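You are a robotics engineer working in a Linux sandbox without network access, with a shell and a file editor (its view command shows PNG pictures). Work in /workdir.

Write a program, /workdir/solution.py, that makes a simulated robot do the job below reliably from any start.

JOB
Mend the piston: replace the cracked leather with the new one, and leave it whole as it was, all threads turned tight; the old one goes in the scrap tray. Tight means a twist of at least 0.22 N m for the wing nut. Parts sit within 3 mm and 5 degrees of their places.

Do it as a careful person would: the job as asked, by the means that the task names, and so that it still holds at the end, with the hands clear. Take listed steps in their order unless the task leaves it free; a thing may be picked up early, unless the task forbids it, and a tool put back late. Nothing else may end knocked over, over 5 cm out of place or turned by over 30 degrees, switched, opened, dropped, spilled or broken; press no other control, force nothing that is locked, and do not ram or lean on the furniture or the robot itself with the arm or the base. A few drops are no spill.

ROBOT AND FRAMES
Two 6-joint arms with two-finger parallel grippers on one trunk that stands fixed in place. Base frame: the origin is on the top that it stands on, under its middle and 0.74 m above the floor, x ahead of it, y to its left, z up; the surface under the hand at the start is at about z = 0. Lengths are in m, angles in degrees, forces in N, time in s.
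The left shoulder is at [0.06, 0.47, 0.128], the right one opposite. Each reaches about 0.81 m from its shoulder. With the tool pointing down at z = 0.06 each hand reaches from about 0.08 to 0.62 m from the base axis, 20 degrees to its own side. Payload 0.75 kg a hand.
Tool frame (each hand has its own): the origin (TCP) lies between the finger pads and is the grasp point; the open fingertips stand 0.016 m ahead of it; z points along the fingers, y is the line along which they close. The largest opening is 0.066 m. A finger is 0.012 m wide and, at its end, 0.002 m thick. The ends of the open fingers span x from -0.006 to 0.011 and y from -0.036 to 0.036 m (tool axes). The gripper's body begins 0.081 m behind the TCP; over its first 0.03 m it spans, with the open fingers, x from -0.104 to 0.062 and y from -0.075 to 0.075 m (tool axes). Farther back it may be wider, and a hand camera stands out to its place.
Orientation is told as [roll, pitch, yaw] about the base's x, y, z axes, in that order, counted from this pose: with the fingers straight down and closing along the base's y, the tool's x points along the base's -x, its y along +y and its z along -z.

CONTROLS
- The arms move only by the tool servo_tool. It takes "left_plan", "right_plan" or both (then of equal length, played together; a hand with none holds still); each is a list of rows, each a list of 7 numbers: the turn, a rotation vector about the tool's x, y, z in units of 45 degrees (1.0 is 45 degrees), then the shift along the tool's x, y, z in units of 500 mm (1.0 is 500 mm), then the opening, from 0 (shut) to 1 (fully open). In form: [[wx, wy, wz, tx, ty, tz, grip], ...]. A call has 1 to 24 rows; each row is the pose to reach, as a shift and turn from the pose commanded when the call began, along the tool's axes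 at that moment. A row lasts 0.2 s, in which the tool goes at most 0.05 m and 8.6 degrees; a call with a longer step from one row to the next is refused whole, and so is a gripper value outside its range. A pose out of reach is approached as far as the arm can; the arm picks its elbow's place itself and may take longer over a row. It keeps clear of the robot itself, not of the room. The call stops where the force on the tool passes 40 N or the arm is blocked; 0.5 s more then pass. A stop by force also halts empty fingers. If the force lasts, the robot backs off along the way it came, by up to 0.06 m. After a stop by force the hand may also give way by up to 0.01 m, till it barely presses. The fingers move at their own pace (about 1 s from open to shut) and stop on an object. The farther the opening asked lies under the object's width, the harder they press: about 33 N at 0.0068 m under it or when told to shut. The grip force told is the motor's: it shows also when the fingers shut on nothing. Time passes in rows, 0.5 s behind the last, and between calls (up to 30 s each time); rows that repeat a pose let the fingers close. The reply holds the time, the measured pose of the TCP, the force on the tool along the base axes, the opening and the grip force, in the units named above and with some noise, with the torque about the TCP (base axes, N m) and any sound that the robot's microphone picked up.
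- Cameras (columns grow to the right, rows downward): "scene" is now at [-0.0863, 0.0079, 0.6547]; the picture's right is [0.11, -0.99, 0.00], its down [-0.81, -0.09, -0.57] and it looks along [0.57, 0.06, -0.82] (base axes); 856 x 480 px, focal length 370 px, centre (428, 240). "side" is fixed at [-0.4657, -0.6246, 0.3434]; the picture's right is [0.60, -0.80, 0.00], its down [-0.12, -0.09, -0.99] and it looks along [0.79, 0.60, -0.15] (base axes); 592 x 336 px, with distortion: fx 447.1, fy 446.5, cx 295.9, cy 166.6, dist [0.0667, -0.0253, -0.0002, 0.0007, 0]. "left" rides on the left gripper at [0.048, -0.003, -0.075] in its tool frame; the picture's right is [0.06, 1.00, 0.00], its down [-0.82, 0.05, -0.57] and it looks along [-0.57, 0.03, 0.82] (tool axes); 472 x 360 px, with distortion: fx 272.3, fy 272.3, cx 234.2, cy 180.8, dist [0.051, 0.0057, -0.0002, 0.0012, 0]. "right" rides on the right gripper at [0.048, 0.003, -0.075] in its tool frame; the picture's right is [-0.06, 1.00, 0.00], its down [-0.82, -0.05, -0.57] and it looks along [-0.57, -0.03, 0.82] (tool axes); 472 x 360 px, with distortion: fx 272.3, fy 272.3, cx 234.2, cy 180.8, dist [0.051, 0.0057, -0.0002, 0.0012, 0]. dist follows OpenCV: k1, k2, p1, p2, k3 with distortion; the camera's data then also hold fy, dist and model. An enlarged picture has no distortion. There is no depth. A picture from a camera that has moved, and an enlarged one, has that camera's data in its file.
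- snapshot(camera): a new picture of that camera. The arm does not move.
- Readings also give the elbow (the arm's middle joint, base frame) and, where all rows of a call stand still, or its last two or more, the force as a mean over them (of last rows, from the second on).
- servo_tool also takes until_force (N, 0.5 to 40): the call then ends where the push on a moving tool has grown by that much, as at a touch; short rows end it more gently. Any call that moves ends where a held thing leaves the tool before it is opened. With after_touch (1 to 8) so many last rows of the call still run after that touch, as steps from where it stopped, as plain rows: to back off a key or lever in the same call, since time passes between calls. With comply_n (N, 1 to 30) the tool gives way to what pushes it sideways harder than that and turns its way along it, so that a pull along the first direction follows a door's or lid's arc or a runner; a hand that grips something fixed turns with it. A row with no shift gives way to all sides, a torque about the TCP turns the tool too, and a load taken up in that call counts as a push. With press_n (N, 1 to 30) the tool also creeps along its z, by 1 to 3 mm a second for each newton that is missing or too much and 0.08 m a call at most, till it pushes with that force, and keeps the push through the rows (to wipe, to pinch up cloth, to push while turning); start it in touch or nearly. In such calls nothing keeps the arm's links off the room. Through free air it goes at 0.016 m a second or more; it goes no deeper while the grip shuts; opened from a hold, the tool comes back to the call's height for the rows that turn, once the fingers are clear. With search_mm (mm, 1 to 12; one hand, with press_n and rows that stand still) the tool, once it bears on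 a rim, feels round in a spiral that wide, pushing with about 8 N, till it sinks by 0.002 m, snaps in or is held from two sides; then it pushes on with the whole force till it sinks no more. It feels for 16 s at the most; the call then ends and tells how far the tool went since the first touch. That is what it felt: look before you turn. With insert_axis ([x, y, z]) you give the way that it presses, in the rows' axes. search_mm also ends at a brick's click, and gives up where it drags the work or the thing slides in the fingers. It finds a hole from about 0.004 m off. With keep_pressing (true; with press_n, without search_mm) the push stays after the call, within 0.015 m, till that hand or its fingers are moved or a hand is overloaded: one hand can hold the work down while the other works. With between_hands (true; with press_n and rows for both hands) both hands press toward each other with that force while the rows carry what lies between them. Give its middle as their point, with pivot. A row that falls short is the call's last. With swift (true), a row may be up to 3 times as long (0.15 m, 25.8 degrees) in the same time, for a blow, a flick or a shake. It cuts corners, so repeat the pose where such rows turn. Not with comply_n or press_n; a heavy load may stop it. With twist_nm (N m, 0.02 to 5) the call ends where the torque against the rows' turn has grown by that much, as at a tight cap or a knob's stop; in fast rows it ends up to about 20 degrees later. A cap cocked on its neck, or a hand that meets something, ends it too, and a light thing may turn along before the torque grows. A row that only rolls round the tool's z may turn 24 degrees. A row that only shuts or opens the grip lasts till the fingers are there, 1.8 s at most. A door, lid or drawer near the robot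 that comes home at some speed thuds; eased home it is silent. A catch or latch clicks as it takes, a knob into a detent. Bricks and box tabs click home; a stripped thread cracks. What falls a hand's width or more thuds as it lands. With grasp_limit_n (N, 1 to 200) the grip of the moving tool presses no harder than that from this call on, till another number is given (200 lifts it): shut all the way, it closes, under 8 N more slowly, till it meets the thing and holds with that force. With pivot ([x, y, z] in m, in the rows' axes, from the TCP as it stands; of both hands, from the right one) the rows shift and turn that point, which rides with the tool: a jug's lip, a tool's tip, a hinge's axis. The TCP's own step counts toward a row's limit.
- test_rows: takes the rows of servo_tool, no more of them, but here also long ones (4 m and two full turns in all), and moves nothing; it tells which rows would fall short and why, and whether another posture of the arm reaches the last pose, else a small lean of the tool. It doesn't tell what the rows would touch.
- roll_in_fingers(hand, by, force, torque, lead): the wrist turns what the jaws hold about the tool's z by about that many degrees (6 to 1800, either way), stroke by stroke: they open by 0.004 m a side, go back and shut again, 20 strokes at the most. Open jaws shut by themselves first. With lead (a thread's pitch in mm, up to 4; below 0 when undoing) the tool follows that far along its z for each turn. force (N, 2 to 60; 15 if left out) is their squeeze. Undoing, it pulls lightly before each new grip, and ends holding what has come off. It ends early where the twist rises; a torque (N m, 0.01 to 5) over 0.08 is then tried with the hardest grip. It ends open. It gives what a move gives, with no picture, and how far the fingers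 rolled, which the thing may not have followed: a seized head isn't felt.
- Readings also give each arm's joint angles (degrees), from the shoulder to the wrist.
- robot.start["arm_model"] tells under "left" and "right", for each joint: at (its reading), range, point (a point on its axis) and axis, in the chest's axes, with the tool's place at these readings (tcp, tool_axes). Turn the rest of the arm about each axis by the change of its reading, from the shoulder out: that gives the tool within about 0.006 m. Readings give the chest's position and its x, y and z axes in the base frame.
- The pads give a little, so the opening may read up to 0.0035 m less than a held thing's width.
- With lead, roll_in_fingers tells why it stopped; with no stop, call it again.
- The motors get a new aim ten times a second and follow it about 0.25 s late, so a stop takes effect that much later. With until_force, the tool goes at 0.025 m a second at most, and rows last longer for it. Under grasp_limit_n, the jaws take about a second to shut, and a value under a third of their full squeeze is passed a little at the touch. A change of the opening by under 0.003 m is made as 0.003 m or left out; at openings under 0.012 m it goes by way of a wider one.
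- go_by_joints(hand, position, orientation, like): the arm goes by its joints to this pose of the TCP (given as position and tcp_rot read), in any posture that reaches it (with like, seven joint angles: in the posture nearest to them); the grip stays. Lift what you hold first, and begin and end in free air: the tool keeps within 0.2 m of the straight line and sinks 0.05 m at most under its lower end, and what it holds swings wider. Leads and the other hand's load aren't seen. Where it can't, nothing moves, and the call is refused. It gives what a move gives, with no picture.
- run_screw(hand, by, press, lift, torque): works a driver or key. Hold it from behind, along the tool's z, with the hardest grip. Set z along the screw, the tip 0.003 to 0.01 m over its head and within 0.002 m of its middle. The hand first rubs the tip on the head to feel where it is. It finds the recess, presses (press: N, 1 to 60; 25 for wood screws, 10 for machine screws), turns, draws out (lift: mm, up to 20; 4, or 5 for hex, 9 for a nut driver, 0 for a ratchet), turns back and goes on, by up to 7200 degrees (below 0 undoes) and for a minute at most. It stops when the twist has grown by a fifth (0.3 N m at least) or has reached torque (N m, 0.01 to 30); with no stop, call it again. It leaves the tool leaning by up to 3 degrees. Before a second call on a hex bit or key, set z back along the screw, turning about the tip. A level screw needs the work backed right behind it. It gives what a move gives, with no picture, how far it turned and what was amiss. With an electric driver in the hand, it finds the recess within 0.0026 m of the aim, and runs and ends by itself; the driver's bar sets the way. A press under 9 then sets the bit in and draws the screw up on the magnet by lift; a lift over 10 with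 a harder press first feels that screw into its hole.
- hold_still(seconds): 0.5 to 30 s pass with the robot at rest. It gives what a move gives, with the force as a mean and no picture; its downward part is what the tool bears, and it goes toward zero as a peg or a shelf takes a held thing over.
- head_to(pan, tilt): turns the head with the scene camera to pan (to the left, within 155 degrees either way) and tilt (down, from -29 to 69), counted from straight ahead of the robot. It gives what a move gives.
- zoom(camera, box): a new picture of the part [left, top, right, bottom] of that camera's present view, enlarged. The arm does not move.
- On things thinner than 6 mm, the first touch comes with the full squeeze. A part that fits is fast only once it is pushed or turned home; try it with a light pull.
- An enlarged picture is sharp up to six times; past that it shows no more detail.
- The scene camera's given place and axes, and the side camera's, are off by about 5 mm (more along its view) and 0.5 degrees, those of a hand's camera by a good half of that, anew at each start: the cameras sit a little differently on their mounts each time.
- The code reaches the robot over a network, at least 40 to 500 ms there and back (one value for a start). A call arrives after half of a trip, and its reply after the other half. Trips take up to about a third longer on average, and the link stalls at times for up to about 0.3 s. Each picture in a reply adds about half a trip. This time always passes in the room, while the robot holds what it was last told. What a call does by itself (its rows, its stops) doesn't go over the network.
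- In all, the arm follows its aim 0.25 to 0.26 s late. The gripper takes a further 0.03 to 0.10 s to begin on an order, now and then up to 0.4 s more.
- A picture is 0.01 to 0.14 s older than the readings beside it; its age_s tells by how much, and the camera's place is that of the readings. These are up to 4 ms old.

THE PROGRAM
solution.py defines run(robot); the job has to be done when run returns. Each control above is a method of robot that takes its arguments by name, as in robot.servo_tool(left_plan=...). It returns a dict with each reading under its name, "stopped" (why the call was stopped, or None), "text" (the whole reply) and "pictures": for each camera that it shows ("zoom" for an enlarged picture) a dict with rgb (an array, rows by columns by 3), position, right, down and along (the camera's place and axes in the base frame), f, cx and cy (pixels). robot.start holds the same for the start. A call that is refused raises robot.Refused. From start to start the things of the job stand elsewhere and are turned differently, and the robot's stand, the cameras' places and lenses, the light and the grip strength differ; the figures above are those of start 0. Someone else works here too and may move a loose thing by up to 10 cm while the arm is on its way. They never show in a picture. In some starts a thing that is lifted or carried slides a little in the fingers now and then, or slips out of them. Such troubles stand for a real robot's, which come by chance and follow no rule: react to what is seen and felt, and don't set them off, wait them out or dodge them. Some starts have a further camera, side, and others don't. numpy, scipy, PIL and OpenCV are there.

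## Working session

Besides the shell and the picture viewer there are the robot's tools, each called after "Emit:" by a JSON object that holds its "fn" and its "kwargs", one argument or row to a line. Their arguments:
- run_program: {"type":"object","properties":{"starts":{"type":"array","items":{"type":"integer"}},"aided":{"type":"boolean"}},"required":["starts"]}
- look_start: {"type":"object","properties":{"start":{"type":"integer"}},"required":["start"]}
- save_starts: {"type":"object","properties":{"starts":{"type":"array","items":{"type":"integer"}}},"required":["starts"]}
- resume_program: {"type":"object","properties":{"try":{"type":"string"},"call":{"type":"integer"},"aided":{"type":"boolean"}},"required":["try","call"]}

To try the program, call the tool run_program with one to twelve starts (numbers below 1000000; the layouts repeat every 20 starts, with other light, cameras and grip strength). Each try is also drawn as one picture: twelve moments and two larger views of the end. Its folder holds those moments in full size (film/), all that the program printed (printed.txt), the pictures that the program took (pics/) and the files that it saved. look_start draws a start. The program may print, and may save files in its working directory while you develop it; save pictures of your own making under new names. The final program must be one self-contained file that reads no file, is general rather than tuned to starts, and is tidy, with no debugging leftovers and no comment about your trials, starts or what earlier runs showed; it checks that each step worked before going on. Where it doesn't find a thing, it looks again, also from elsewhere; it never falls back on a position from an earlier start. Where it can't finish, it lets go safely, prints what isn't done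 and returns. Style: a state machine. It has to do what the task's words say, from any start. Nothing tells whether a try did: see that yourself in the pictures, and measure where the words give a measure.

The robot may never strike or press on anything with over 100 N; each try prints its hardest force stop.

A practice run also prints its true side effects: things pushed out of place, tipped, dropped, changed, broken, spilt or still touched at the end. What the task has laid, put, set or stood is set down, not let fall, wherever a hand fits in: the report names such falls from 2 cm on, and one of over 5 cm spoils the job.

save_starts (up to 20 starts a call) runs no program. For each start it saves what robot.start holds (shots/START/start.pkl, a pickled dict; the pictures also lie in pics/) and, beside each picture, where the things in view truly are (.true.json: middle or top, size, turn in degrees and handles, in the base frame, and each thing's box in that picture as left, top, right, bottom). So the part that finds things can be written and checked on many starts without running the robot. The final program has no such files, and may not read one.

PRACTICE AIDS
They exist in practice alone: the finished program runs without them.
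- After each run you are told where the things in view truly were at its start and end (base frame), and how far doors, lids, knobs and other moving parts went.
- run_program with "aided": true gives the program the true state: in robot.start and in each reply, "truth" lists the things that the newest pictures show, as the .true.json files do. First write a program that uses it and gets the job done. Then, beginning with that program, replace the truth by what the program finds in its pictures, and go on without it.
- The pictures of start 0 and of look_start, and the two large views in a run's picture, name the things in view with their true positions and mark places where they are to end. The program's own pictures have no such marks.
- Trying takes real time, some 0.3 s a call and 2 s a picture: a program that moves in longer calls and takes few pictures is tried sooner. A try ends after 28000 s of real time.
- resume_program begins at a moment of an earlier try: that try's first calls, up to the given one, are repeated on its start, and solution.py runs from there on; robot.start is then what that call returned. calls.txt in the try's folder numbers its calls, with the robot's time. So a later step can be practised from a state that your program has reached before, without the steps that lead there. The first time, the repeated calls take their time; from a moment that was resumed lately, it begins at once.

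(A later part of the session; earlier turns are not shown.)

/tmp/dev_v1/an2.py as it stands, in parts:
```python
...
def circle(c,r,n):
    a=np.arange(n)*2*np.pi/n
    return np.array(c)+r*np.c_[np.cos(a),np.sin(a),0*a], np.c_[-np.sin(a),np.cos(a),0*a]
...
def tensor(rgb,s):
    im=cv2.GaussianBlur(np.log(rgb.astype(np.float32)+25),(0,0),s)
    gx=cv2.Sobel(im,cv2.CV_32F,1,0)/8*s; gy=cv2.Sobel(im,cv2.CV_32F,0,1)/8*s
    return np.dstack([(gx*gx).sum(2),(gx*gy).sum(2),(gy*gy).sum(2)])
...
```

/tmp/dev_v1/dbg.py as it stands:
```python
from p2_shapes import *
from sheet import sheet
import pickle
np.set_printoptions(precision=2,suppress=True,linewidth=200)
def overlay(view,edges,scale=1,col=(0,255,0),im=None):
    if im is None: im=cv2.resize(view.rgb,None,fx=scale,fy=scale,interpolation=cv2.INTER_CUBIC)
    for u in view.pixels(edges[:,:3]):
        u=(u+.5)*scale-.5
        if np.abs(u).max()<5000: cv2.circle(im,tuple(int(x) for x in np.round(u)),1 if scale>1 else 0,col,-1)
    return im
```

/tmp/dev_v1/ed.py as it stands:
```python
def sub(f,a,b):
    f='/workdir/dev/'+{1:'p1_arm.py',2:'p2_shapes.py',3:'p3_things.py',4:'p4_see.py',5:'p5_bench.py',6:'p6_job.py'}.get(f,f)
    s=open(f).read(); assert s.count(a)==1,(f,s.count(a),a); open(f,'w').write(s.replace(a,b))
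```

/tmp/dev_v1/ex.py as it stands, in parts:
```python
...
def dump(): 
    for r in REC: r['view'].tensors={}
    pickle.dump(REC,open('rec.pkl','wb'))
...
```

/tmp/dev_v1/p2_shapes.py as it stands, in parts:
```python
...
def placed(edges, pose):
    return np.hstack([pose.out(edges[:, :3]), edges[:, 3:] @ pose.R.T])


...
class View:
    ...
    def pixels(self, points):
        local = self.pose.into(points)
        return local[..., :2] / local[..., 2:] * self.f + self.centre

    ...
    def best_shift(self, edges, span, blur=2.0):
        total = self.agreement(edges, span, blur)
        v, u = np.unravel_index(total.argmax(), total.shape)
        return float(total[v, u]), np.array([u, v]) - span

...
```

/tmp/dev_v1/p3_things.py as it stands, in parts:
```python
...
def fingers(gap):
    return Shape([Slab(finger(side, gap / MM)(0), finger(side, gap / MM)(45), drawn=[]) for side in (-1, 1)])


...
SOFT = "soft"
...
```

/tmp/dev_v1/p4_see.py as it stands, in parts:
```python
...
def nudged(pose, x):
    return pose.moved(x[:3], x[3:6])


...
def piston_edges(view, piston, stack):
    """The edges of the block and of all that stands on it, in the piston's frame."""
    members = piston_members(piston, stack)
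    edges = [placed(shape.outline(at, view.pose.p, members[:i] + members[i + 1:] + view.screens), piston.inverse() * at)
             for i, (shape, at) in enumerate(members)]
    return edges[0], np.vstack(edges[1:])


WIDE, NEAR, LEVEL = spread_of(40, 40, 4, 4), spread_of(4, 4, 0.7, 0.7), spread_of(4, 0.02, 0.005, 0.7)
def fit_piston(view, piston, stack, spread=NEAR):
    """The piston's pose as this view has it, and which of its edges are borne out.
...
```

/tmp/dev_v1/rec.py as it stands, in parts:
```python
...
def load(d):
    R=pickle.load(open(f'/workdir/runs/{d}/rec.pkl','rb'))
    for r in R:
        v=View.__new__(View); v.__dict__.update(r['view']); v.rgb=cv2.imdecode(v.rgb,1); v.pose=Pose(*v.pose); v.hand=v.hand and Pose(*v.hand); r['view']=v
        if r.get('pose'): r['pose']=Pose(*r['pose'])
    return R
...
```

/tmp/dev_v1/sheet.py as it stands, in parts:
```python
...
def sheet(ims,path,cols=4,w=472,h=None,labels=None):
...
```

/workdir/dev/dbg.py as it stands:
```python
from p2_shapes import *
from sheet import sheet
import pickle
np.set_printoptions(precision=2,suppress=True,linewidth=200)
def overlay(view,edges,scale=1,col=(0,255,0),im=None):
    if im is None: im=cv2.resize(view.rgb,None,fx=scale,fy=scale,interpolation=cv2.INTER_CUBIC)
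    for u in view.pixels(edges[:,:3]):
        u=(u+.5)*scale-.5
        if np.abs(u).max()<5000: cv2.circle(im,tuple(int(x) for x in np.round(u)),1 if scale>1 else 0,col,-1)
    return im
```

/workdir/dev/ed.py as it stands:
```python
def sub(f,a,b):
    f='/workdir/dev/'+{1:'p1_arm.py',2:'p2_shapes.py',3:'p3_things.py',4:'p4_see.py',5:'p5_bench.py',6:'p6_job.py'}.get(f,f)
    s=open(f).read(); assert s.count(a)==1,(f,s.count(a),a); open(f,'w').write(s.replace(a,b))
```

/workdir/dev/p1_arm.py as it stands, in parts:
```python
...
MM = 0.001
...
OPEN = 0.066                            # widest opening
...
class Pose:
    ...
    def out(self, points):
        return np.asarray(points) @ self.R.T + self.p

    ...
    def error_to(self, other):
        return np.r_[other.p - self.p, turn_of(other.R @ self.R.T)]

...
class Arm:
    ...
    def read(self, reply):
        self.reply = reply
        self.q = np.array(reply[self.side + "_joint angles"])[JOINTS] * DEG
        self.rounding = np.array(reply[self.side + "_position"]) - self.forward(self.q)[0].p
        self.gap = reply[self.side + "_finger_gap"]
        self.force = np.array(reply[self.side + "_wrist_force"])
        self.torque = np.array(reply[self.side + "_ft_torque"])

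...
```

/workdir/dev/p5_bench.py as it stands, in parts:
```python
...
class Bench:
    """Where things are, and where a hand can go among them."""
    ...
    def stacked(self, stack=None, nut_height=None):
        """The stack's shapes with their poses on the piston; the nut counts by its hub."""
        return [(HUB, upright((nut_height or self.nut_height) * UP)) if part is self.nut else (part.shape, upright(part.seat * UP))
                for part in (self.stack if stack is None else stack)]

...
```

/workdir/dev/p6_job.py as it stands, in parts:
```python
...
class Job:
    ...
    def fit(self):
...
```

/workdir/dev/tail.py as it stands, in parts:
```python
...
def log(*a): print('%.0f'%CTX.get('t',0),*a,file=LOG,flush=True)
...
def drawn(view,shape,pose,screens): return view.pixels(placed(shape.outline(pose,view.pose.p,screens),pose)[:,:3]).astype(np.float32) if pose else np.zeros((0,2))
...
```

View /workdir/start0/pics/000_scene.png

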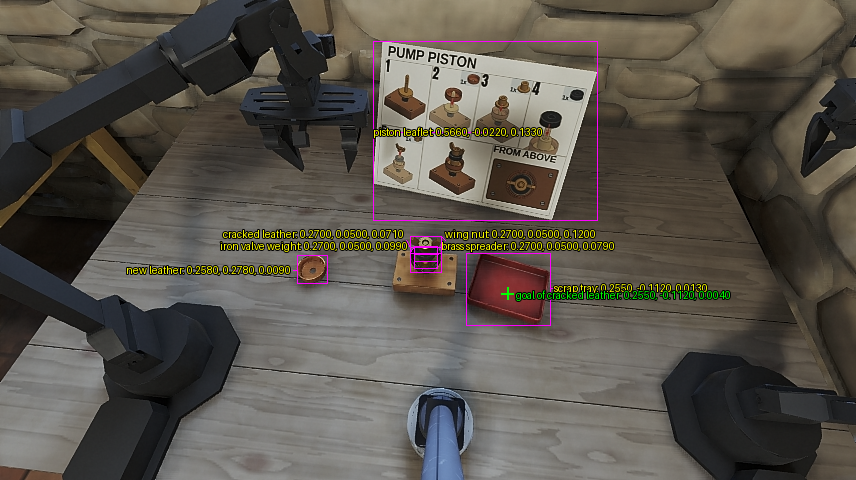

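```bash
cd /workdir/dev; cat summ.py lg.py rec.py; python3 summ.py 016; ls /workdir/runs/016_start10
```

```text
import sys,re,glob,collections
for d in sorted(sum([glob.glob(f'/workdir/runs/{a}*') for a in sys.argv[1:]],[]),key=lambda d:(d.split('_start')[0],int(d.split('_start')[1]))):
    L=open(d+'/log.txt').read().split('\n'); M=collections.defaultdict(list); best={}
    for l in L:
        m=re.search(r'#(\d+) (piston wide|piston|held \w+|stand \w+ \w+|refine \w+|tips).* ([\d.]+)$',l)
        if m: k=(m[2],m[1]); best[k]=max(best.get(k,0),float(m[3]))
    for (k,i),v in best.items():
        k=k.replace('refine ','').replace('stand ','').replace('piston','P').replace('held ','h'); k=re.sub(r'(\w)[A-Z]+ (h|s)\w+',r'\2\1',k)
        M[k[:2] if k[0]=='h' and len(k)==2 else ('in'+k[1] if k[0]=='h' else k[:4])].append((v,i))
    low=' '.join(f'{k}:{min(v)[0]}#{min(v)[1]}' for k,v in sorted(M.items()) if min(v)[0]<.62 and not(k[0]=='s' and min(v)[0]<.42))
    T=[re.search(r"\(.(.*?).\) call",l)[1][:28] for l in L if 'TROUBLE' in l]
    tz=[float(l.split()[-2]) for l in L if 'Tz' in l]
    print(d.split('/')[-1].replace('_start','/'),low,'| uns',sum('unsettled' in l for l in L),'F',sum('!F' in l for l in L),'stop',[l.split()[0] for l in L if 'passed its' in l or 'blocked' in l],'Tz',tz[-2:],T or '')
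import sys,re
d=sys.argv[1]; a,b=(float(x) for x in sys.argv[2:4]); skip=sys.argv[4] if len(sys.argv)>4 else 'refine (TRAY|LEAF)|scene'
for l in open(f'/workdir/runs/{d}/log.txt'):
    if a<=float(l.split()[0])<=b and not re.search(skip,l): print(re.sub(r' +',' ',l.rstrip())[:190].replace('[ ','[').replace(' ]',']'))
from dbg import *
import sys,re
def load(d):
    R=pickle.load(open(f'/workdir/runs/{d}/rec.pkl','rb'))
    for r in R:
        v=View.__new__(View); v.__dict__.update(r['view']); v.rgb=cv2.imdecode(v.rgb,1); v.pose=Pose(*v.pose); v.hand=v.hand and Pose(*v.hand); r['view']=v
        if r.get('pose'): r['pose']=Pose(*r['pose'])
    return R
if __name__=='__main__':
    ims=[];labels=[]
    for spec in sys.argv[2:]:
        d,pat=spec.split(':'); R=load(d)
        idx=[int(i) for i in pat.split(',')] if pat[0].isdigit() or pat[0]=='-' else [i for i,r in enumerate(R) if re.search(pat,r['tag'])]
        for i in idx:
            r=R[i]; im=cv2.resize(r['view'].rgb,None,fx=2,fy=2,interpolation=cv2.INTER_CUBIC)
            for u in r.get('px',[]):
                if np.abs(u).max()<3000: cv2.circle(im,tuple(int(x) for x in np.round((u+.5)*2-.5)),1,(0,255,0),-1)
            h,w=im.shape[:2]; W=int(h*1.31); ims.append(im[:,(w-W)//2:(w-W)//2+W] if w>W+4 else im); labels.append(f"{d[4:]} {i} {r['tag']}")
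    c=int(sys.argv[1]); sheet(ims,'/workdir/pics/a.png',cols=c,w=min(620,1600//c),labels=labels)
016/5  | uns 1 F 0 stop [] Tz [0.64, 0.55] 
016/6  | uns 0 F 0 stop [] Tz [0.72, 0.64] 
016/10  | uns 0 F 0 stop ['535'] Tz [0.68, 0.59] 
016/12 LEAF:0.52#33 | uns 0 F 0 stop [] Tz [0.72, 0.63] 
016/13 P:0.53#54 P wi:0.56#25 inC:0.61#21 | uns 2 F 0 stop [] Tz [0.69, 0.62] 
016/14 LEAF:0.55#54 P:0.6#54 | uns 0 F 0 stop [] Tz [0.65, 0.57] ['the weight has left the left']
016/15 P:0.61#63 hC:0.16#31 | uns 0 F 0 stop [] Tz [0.7, 0.62] ['the new leather is not where']
016/16 P:0.49#57 hC:0.19#27 inC:0.6#21 | uns 1 F 0 stop [] Tz [0.67, 0.58] ['the cracked leather is not w']
016/17 P:0.54#51 inC:0.61#41 | uns 1 F 0 stop [] Tz [0.65, 0.55] 
016/18 P:0.55#56 | uns 0 F 0 stop [] Tz [0.57, 0.56] 
016/19 P:0.56#26 | uns 1 F 0 stop [] Tz [0.75, 0.71] 
calls.pkl
calls.txt
film
film.png
log.txt
pics
printed.txt
rec.pkl
solution.py
```

```bash
cd /workdir/dev; python3 rec.py 3 016_start13:54,25 016_start16:57 016_start17:51 016_start18:56 016_start19:26; for r in 13:54 13:25 16:57 17:51 18:56 19:26; do grep -B1 -A1 "#${r#*:} piston" ../runs/016_start${r%:*}/log.txt | cut -c1-150; echo; done
```

```text
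450   #53 held SPREADER [ 0.5  0.2 31.6] d [-0.   0.   0.1] [-0.1  0.  -0. ] 0.88
450   #54 piston  [ 0.7 -1.9  0. ] [ 0.  -0.   0.8] 355 0.53
461   press left [314.6  51.2 111.6] left 1.4 F [-5.   8.6 -6.2]

294   #24 tips [-2.5  1.4 -3.2] 0.98
294   #25 piston wide [ 8.8 -2.2 -4.7] [ 3.6 -4.7 -1.3] 315 0.56
294   #26 piston  [-1.1 -0.6  0.6] [-1.2  2.5  0. ] 318 0.58

444   #56 held SPREADER [ 1.2 -0.1 31.5] d [-0.  -0.  -0.1] [ 0.1 -0.   0. ] 0.82
444   #57 piston  [-0.4  1.5  0. ] [-0.  -0.  -0.2] 318 0.49
455   unsettled left [ 0.7  1.2 -0.7] [-0.1 -0.1] [1.  0.9]

433   #50 held SPREADER [-0.5  0.1 31. ] d [-0.  0. -0.] [-0.  -0.1 -0. ] 0.84
433   #51 piston  [-1.3 -1.4 -0. ] [ 0.  -0.   0.8] 319 0.54
441   press left [275.2   1.3 110.8] left 1.8 F [-1.   3.9 -4.4]

427   #55 held SPREADER [ 0.3  0.1 30.3] d [ 0.  -0.  -0.1] [-0. -0.  0.] 0.82
427   #56 piston  [-0.6  0.4  0. ] [-0.  -0.  -0.2] 322 0.55
435   press left [274.2   7.3 114.9] left 5.1 F [ 2.9 -6.   0.2]

304   #25 piston wide [  0.2 -15.8  -2.5] [ 0.1 -1.8 -0.5] 304 0.62
304   #26 piston  [-0.5  0.1 -0.5] [0.2 1.3 0.2] 318 0.56
310   #27 stand CUP hand [197.1  20.6   4.3] [0.  6.1 4.3] -75 0.85
```

View /workdir/pics/a.png

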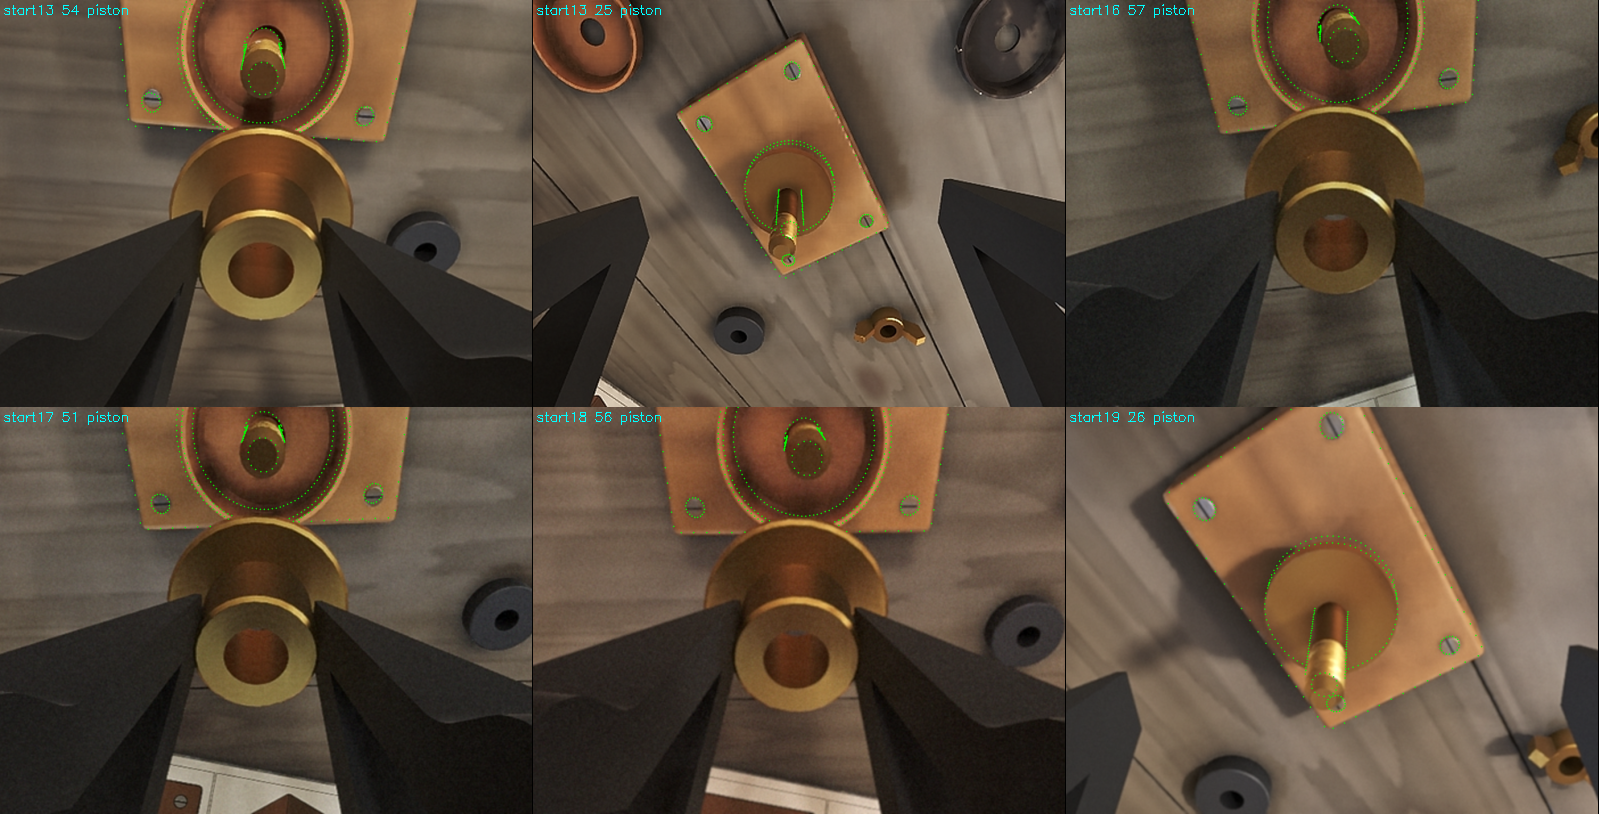

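```bash
cd /workdir/dev; cat dbg.py; cat > t_rod.py <<'E'
from rec import *
import glob
ims=[];labels=[]
for d in ['016_start5','016_start6','016_start10','016_start12','016_start13','016_start14','016_start15','016_start17','016_start19']:
    R=load(d)
    c=[(i,r) for i,r in enumerate(R) if r['tag']=='piston' and r['n']==0 and r['view'].hand]
    i,r=c[-1] if d[-1] in '2457' else c[0]
    v=r['view']; v.tensors={}; v.fields={}; v.screens=[]
    P=r['pose']
    seen,b=fit_piston(v,P,[],WIDE if c.index((i,r))==0 and d[-1] in '39' else NEAR)
    c0=v.pixels(seen.out([0,0,.09])); S=5
    x0,y0=np.round(c0-70).astype(int)
    M=np.array([[S,0,-S*x0+S/2-.5],[0,S,-S*y0+S/2-.5]],float)
    im=cv2.warpAffine(v.rgb,M,(140*S,140*S),flags=cv2.INTER_CUBIC)
    for u in v.pixels(seen.out(np.vstack(piston_edges(v,seen,[]))[:,:3])):
        cv2.circle(im,tuple(int(x) for x in np.round(M@np.r_[u,1])),2,(0,255,0),-1)
    ims.append(im); labels.append(f'{d} {i} {b.mean():.2f}')
sheet(ims,'/workdir/pics/a.png',cols=3,w=520,labels=labels)
E
python3 t_rod.py
```

```text
from p2_shapes import *
from sheet import sheet
import pickle
np.set_printoptions(precision=2,suppress=True,linewidth=200)
def overlay(view,edges,scale=1,col=(0,255,0),im=None):
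    if im is None: im=cv2.resize(view.rgb,None,fx=scale,fy=scale,interpolation=cv2.INTER_CUBIC)
    for u in view.pixels(edges[:,:3]):
        u=(u+.5)*scale-.5
        if np.abs(u).max()<5000: cv2.circle(im,tuple(int(x) for x in np.round(u)),1 if scale>1 else 0,col,-1)
    return imTraceback (most recent call last):
  File "/workdir/dev/t_rod.py", line 10, in <module>
    seen,b=fit_piston(v,P,[],WIDE if c.index((i,r))==0 and d[-1] in '39' else NEAR)
           ^^^^^^^^^^
NameError: name 'fit_piston' is not defined
```

View /workdir/pics/a.png

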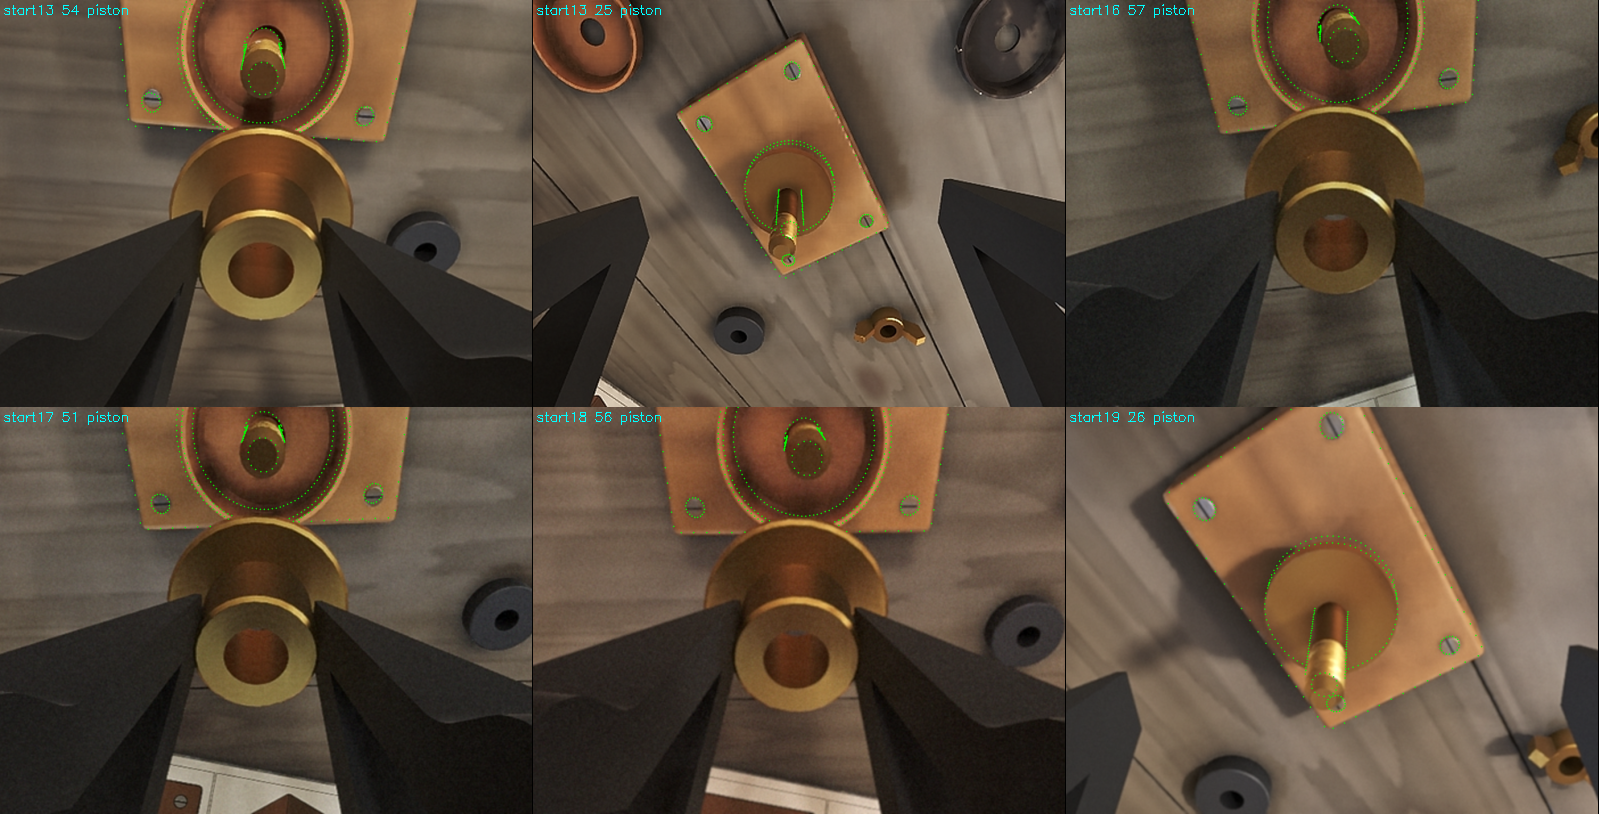

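```bash
cd /workdir/dev; sed -i 's/^from p2_shapes import \*/from p6_job import */' dbg.py; python3 t_rod.py
```

```text
(no output)
```

View /workdir/pics/a.png

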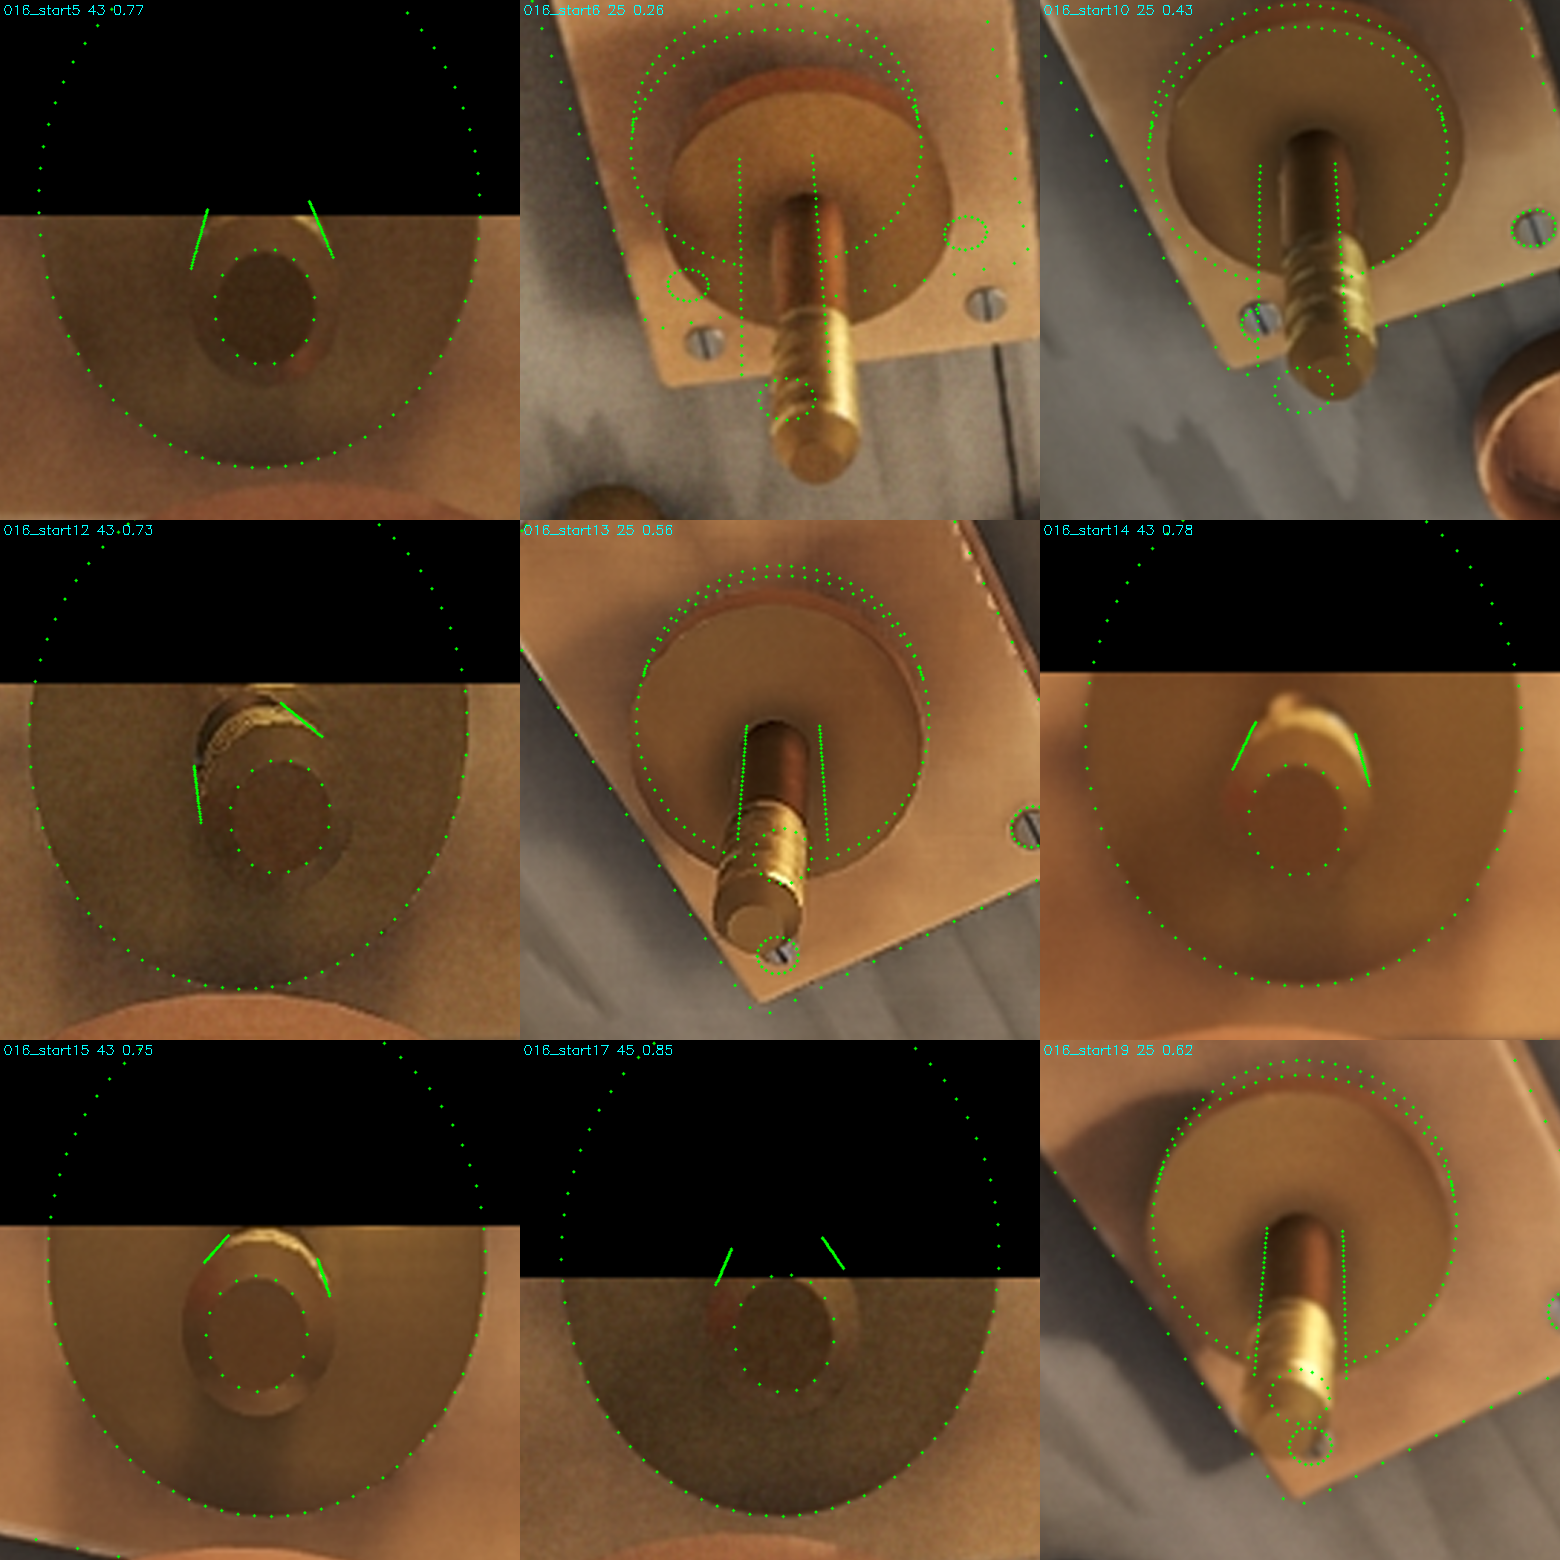

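```bash
cd /workdir/dev; cp p4_see.py p4_old.txt; cp p2_shapes.py p2_old.txt; cp p3_things.py p3_old.txt; cp p6_job.py p6_old.txt; cp p1_arm.py p1_old.txt; cp p5_bench.py p5_old.txt; cat replay.py; cat > t_pist.py <<'E'
# refit all recorded piston views (hand cameras) with the present code
from rec import *
import glob,sys,re
B=Bench([np.zeros(3)])
def views(d):
    R=load(d); L=open(f'/workdir/runs/{d}/log.txt').read().split('\n')
    state=None; out=[]; newon=False
    for l in L:
        m=re.match(r'\d+ ([A-Z_]+) call \d+ \[(.*)\] (\d)',l)
        if m: state=m[1]; load_=m[2]; newon|=(state=='FIT')
        m=re.search(r'#(\d+) piston( wide)?',l)
        if m:
            r=R[int(m[1])]
            if r['view'].hand: out.append((int(m[1]),r,bool(m[2]),state))
    return R,out
res={}
for d in sorted(glob.glob('/workdir/runs/016*')+glob.glob('/workdir/runs/015*')+glob.glob('/workdir/runs/014*')):
    d=d.split('/')[-1]; R,V=views(d); held=None
    for i,r,wide,state in V:
        v=r['view']; v.tensors={}; v.fields={}
        level=R[i-1]['tag'].startswith('held') and state=='FIT' and R[i-1]['t']>r['t']-1.5
        v.screens=[(fingers(OPEN),v.hand)]
        if level:
            h=R[i-1]; v.screens=[(fingers(h['gap']),v.hand),(globals()[h['tag'].split()[1]],v.hand*h['pose'])]
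        stack=B.stacked(B.mended[:r['n']])
        seen,b=fit_piston(v,r['pose'],stack,WIDE if wide else LEVEL if level else NEAR)
        res[d,i]=('W' if wide else 'L' if level else 'N',r['n'],b.mean(),r['pose'].error_to(seen))
pickle.dump(res,open(sys.argv[1],'wb'))
for k in 'WLN':
    for n in range(5):
        a=[v[2] for v in res.values() if v[:2]==(k,n)]
        if a: print(k,n,len(a),'mean %.2f'%np.mean(a),np.sort(a)[:4])
E
time python3 t_pist.py a.pkl
```

```text
import sys,os,pickle,importlib.util,numpy as np
class Done(BaseException): pass
class Fake:
    class Refused(Exception): pass
    def __getattr__(s,n): raise Done()
def load(d,upto=10**6,sol=None):
    os.makedirs('/tmp/rp',exist_ok=True); os.chdir('/tmp/rp')
    spec=importlib.util.spec_from_file_location('S',sol or f'/workdir/runs/{d}/solution.py'); S=importlib.util.module_from_spec(spec); spec.loader.exec_module(S)
    S.REPLAY=(d,upto); return S
def go(S):
    job=S.Job(S.Proxy(Fake()))
    try: job.run()
    except Done: pass
    return job
W 0 22 mean 0.79 [0.56 0.62 0.71 0.74]
W 4 23 mean 0.73 [0.7  0.71 0.71 0.71]
L 0 23 mean 0.77 [0.62 0.65 0.66 0.66]
L 1 24 mean 0.66 [0.49 0.53 0.54 0.55]
L 2 27 mean 0.76 [0.61 0.66 0.67 0.67]
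L 3 22 mean 0.70 [0.59 0.61 0.62 0.65]
N 0 22 mean 0.80 [0.56 0.58 0.76 0.76]
N 1 44 mean 0.73 [0.51 0.54 0.58 0.62]
N 2 44 mean 0.77 [0.53 0.61 0.7  0.7 ]
N 3 45 mean 0.76 [0.65 0.65 0.67 0.69]
N 4 112 mean 0.71 [0.61 0.61 0.62 0.63]
real	0m37.405s
user	0m37.301s
sys	0m0.244s
```

```bash
cd /workdir/dev; python3 - <<'E'
from ed import sub
sub(2,'''    def nearest_edges(self''','''    def best_shear(self, edges, shares, span, lead):
        """The shift, of up to `span` pixels beyond `lead`, that agrees best when each edge takes its share of it."""
        pixels, normals = self.drawn(edges)
        shifts = np.mgrid[-span:span + 1, -span:span + 1].reshape(2, -1).T
        probes = (pixels + lead + shifts[:, None] * shares).astype(np.float32)
        power, cos, sin = np.moveaxis(cv2.remap(self.tensor(1.5), probes[..., 0], probes[..., 1], cv2.INTER_LINEAR), -1, 0)
        a, b = normals.T
        return shifts[np.argmax(np.sum((cos * (a * a - b * b) + sin * 2 * a * b) / (power + 0.03 ** 2), 1))]

    def nearest_edges(self''')
sub(4,'''    top = tall[tall[:, 2] > tall[:, 2].max(initial=0) - 20 * MM]
    shifts = [view.best_shift(placed(edges, nudged(piston, x)), span, 1.5)[1] for edges, span in ((block, 10), (top, 30 if wide else 10))]
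    edges = np.vstack([block, tall])
    share = np.clip((edges[:, 2:3] - 30 * MM) / (90 * MM), 0, 1)
    x, borne = view.fit(lambda x: placed(edges, nudged(piston, x)), x, spread, (4, 3, 2, 2), (1 - share) * shifts[0] + share * shifts[1])
''','''    edges = np.vstack([block, tall])
    shares = np.clip((edges[:, 2:3] - 30 * MM) / (90 * MM), 0, 1)
    _, foot = view.best_shift(placed(block, nudged(piston, x)), 10, 1.5)
    shear = view.best_shear(placed(edges, nudged(piston, x)), shares, 40 if wide else 14, foot)
    x, borne = view.fit(lambda x: placed(edges, nudged(piston, x)), x, spread, (4, 3, 2, 2), foot + shares * shear)
''')
E
python3 t_pist.py b.pkl
cat > t_cmp.py <<'E'
import pickle,sys,numpy as np
np.set_printoptions(precision=1,suppress=True,linewidth=200)
a,b=(pickle.load(open(f,'rb')) for f in sys.argv[1:3])
for k in a:
    d=(b[k][3]-a[k][3])*np.r_[[1e3]*3,[57.3]*3]
    if abs(a[k][2]-b[k][2])>.06 or np.abs(d).max()>.8: print(k,a[k][:2],'%.2f %.2f'%(a[k][2],b[k][2]),d)
E
python3 t_cmp.py a.pkl b.pkl
```

```text
W 0 22 mean 0.81 [0.72 0.74 0.77 0.77]
W 4 23 mean 0.73 [0.7  0.71 0.71 0.71]
L 0 23 mean 0.76 [0.6  0.61 0.65 0.65]
L 1 24 mean 0.67 [0.48 0.52 0.55 0.58]
L 2 27 mean 0.75 [0.57 0.59 0.63 0.66]
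L 3 22 mean 0.70 [0.59 0.61 0.63 0.64]
N 0 22 mean 0.81 [0.58 0.73 0.76 0.76]
N 1 44 mean 0.75 [0.68 0.68 0.68 0.69]
N 2 44 mean 0.77 [0.64 0.7  0.7  0.72]
N 3 45 mean 0.76 [0.65 0.65 0.67 0.69]
N 4 112 mean 0.71 [0.61 0.61 0.62 0.63]
('014_start2', 42) ('N', 1) 0.54 0.75 [ 0.1  0.   0.1  0.4  1.3 -0. ]
('014_start2', 46) ('L', 1) 0.58 0.66 [-0.7 -1.4  0.   0.  -0.   1.6]
('014_start2', 47) ('N', 2) 0.53 0.77 [-0.2  0.   1.3  0.5  0.9  0.1]
('014_start2', 72) ('L', 2) 0.67 0.57 [ 0.2 -0.9  0.   0.   0.   0.2]
('014_start2', 77) ('L', 2) 0.68 0.59 [ 0.1 -1.1  0.   0.   0.   0.3]
('014_start2', 89) ('N', 4) 0.61 0.66 [ 0.9 -0.9 -0.9 -0.4 -0.3 -0. ]
('015_start7', 51) ('N', 1) 0.51 0.79 [-0.3  0.  -0.   0.3  2.1 -0.1]
('015_start7', 55) ('L', 1) 0.58 0.69 [ 2.3 -0.3  0.   0.   0.   0.3]
('015_start8', 59) ('L', 1) 0.55 0.70 [ 0.9 -0.7 -0.   0.   0.   0.3]
('015_start9', 25) ('W', 0) 0.71 0.81 [-0.8 -0.8  1.1 -1.5  1.2 -0.1]
('015_start9', 42) ('N', 1) 0.58 0.79 [-0.6 -0.1  1.6 -0.   1.   0. ]
('016_start10', 44) ('N', 1) 0.67 0.75 [ 0.1  0.2  1.4  0.6 -0.7  0.1]
('016_start12', 20) ('N', 1) 0.62 0.72 [-0.6  0.2  1.5  0.5  0.3  0.2]
('016_start12', 44) ('N', 1) 0.75 0.77 [-0.1  0.2  0.8  0.4 -0.1  0.1]
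('016_start13', 25) ('W', 0) 0.56 0.82 [-3.1 -2.7  3.  -4.3  5.1 -0.2]
('016_start19', 25) ('W', 0) 0.62 0.72 [-1.6 -1.1  1.6 -1.9  2.8 -0. ]
('016_start19', 26) ('N', 0) 0.56 0.73 [-0.5 -0.7  1.5 -1.6  1.  -0.3]
```

```bash
cd /workdir/dev; python3 - <<'E'
from ed import sub
sub(3,'''(6, 116, SOFT), (3.8, 120)''','''(6, 116), (3.8, 120)''')
E
python3 t_pist.py c.pkl; python3 t_cmp.py b.pkl c.pkl; sed -i "s/WIDE if c.index((i,r))==0 and d\[-1\] in '39' else NEAR/WIDE if r is c[0][1] else NEAR/" t_rod.py; python3 t_rod.py
```

```text
W 0 22 mean 0.80 [0.7  0.75 0.75 0.76]
W 4 23 mean 0.73 [0.7  0.71 0.71 0.71]
L 0 23 mean 0.75 [0.46 0.62 0.62 0.65]
L 1 24 mean 0.64 [0.46 0.5  0.52 0.52]
L 2 27 mean 0.75 [0.6  0.61 0.65 0.66]
L 3 22 mean 0.69 [0.61 0.62 0.62 0.62]
N 0 22 mean 0.81 [0.58 0.7  0.76 0.76]
N 1 44 mean 0.74 [0.67 0.68 0.68 0.68]
N 2 44 mean 0.77 [0.64 0.67 0.7  0.73]
N 3 45 mean 0.75 [0.63 0.65 0.67 0.67]
N 4 112 mean 0.71 [0.61 0.62 0.62 0.62]
('014_start2', 72) ('L', 2) 0.57 0.66 [-0.   0.7 -0.  -0.  -0.  -0.4]
('014_start3', 41) ('L', 0) 0.60 0.46 [ 0.4 -0.2  0.   0.   0.   0.1]
('014_start4', 56) ('L', 1) 0.68 0.55 [-0.7  0.8  0.  -0.  -0.  -0.4]
('015_start10', 59) ('L', 1) 0.67 0.63 [-1.   0.6  0.  -0.  -0.  -0.6]
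('015_start8', 59) ('L', 1) 0.70 0.46 [-1.7 -0.1  0.   0.  -0.  -0.4]
('016_start14', 49) ('L', 1) 0.69 0.52 [-0.  -1.5 -0.   0.   0.   0.5]
('016_start15', 43) ('L', 0) 0.65 0.76 [-0.1 -0.2  0.   0.  -0.   0.1]
('016_start15', 61) ('L', 3) 0.72 0.65 [-0.3 -0.2 -0.   0.  -0.  -0.1]
('016_start18', 50) ('L', 1) 0.65 0.50 [-1.9  0.2 -0.  -0.  -0.  -0.5]
('016_start18', 56) ('L', 1) 0.64 0.53 [-0.8  0.6  0.  -0.  -0.  -0.5]
```

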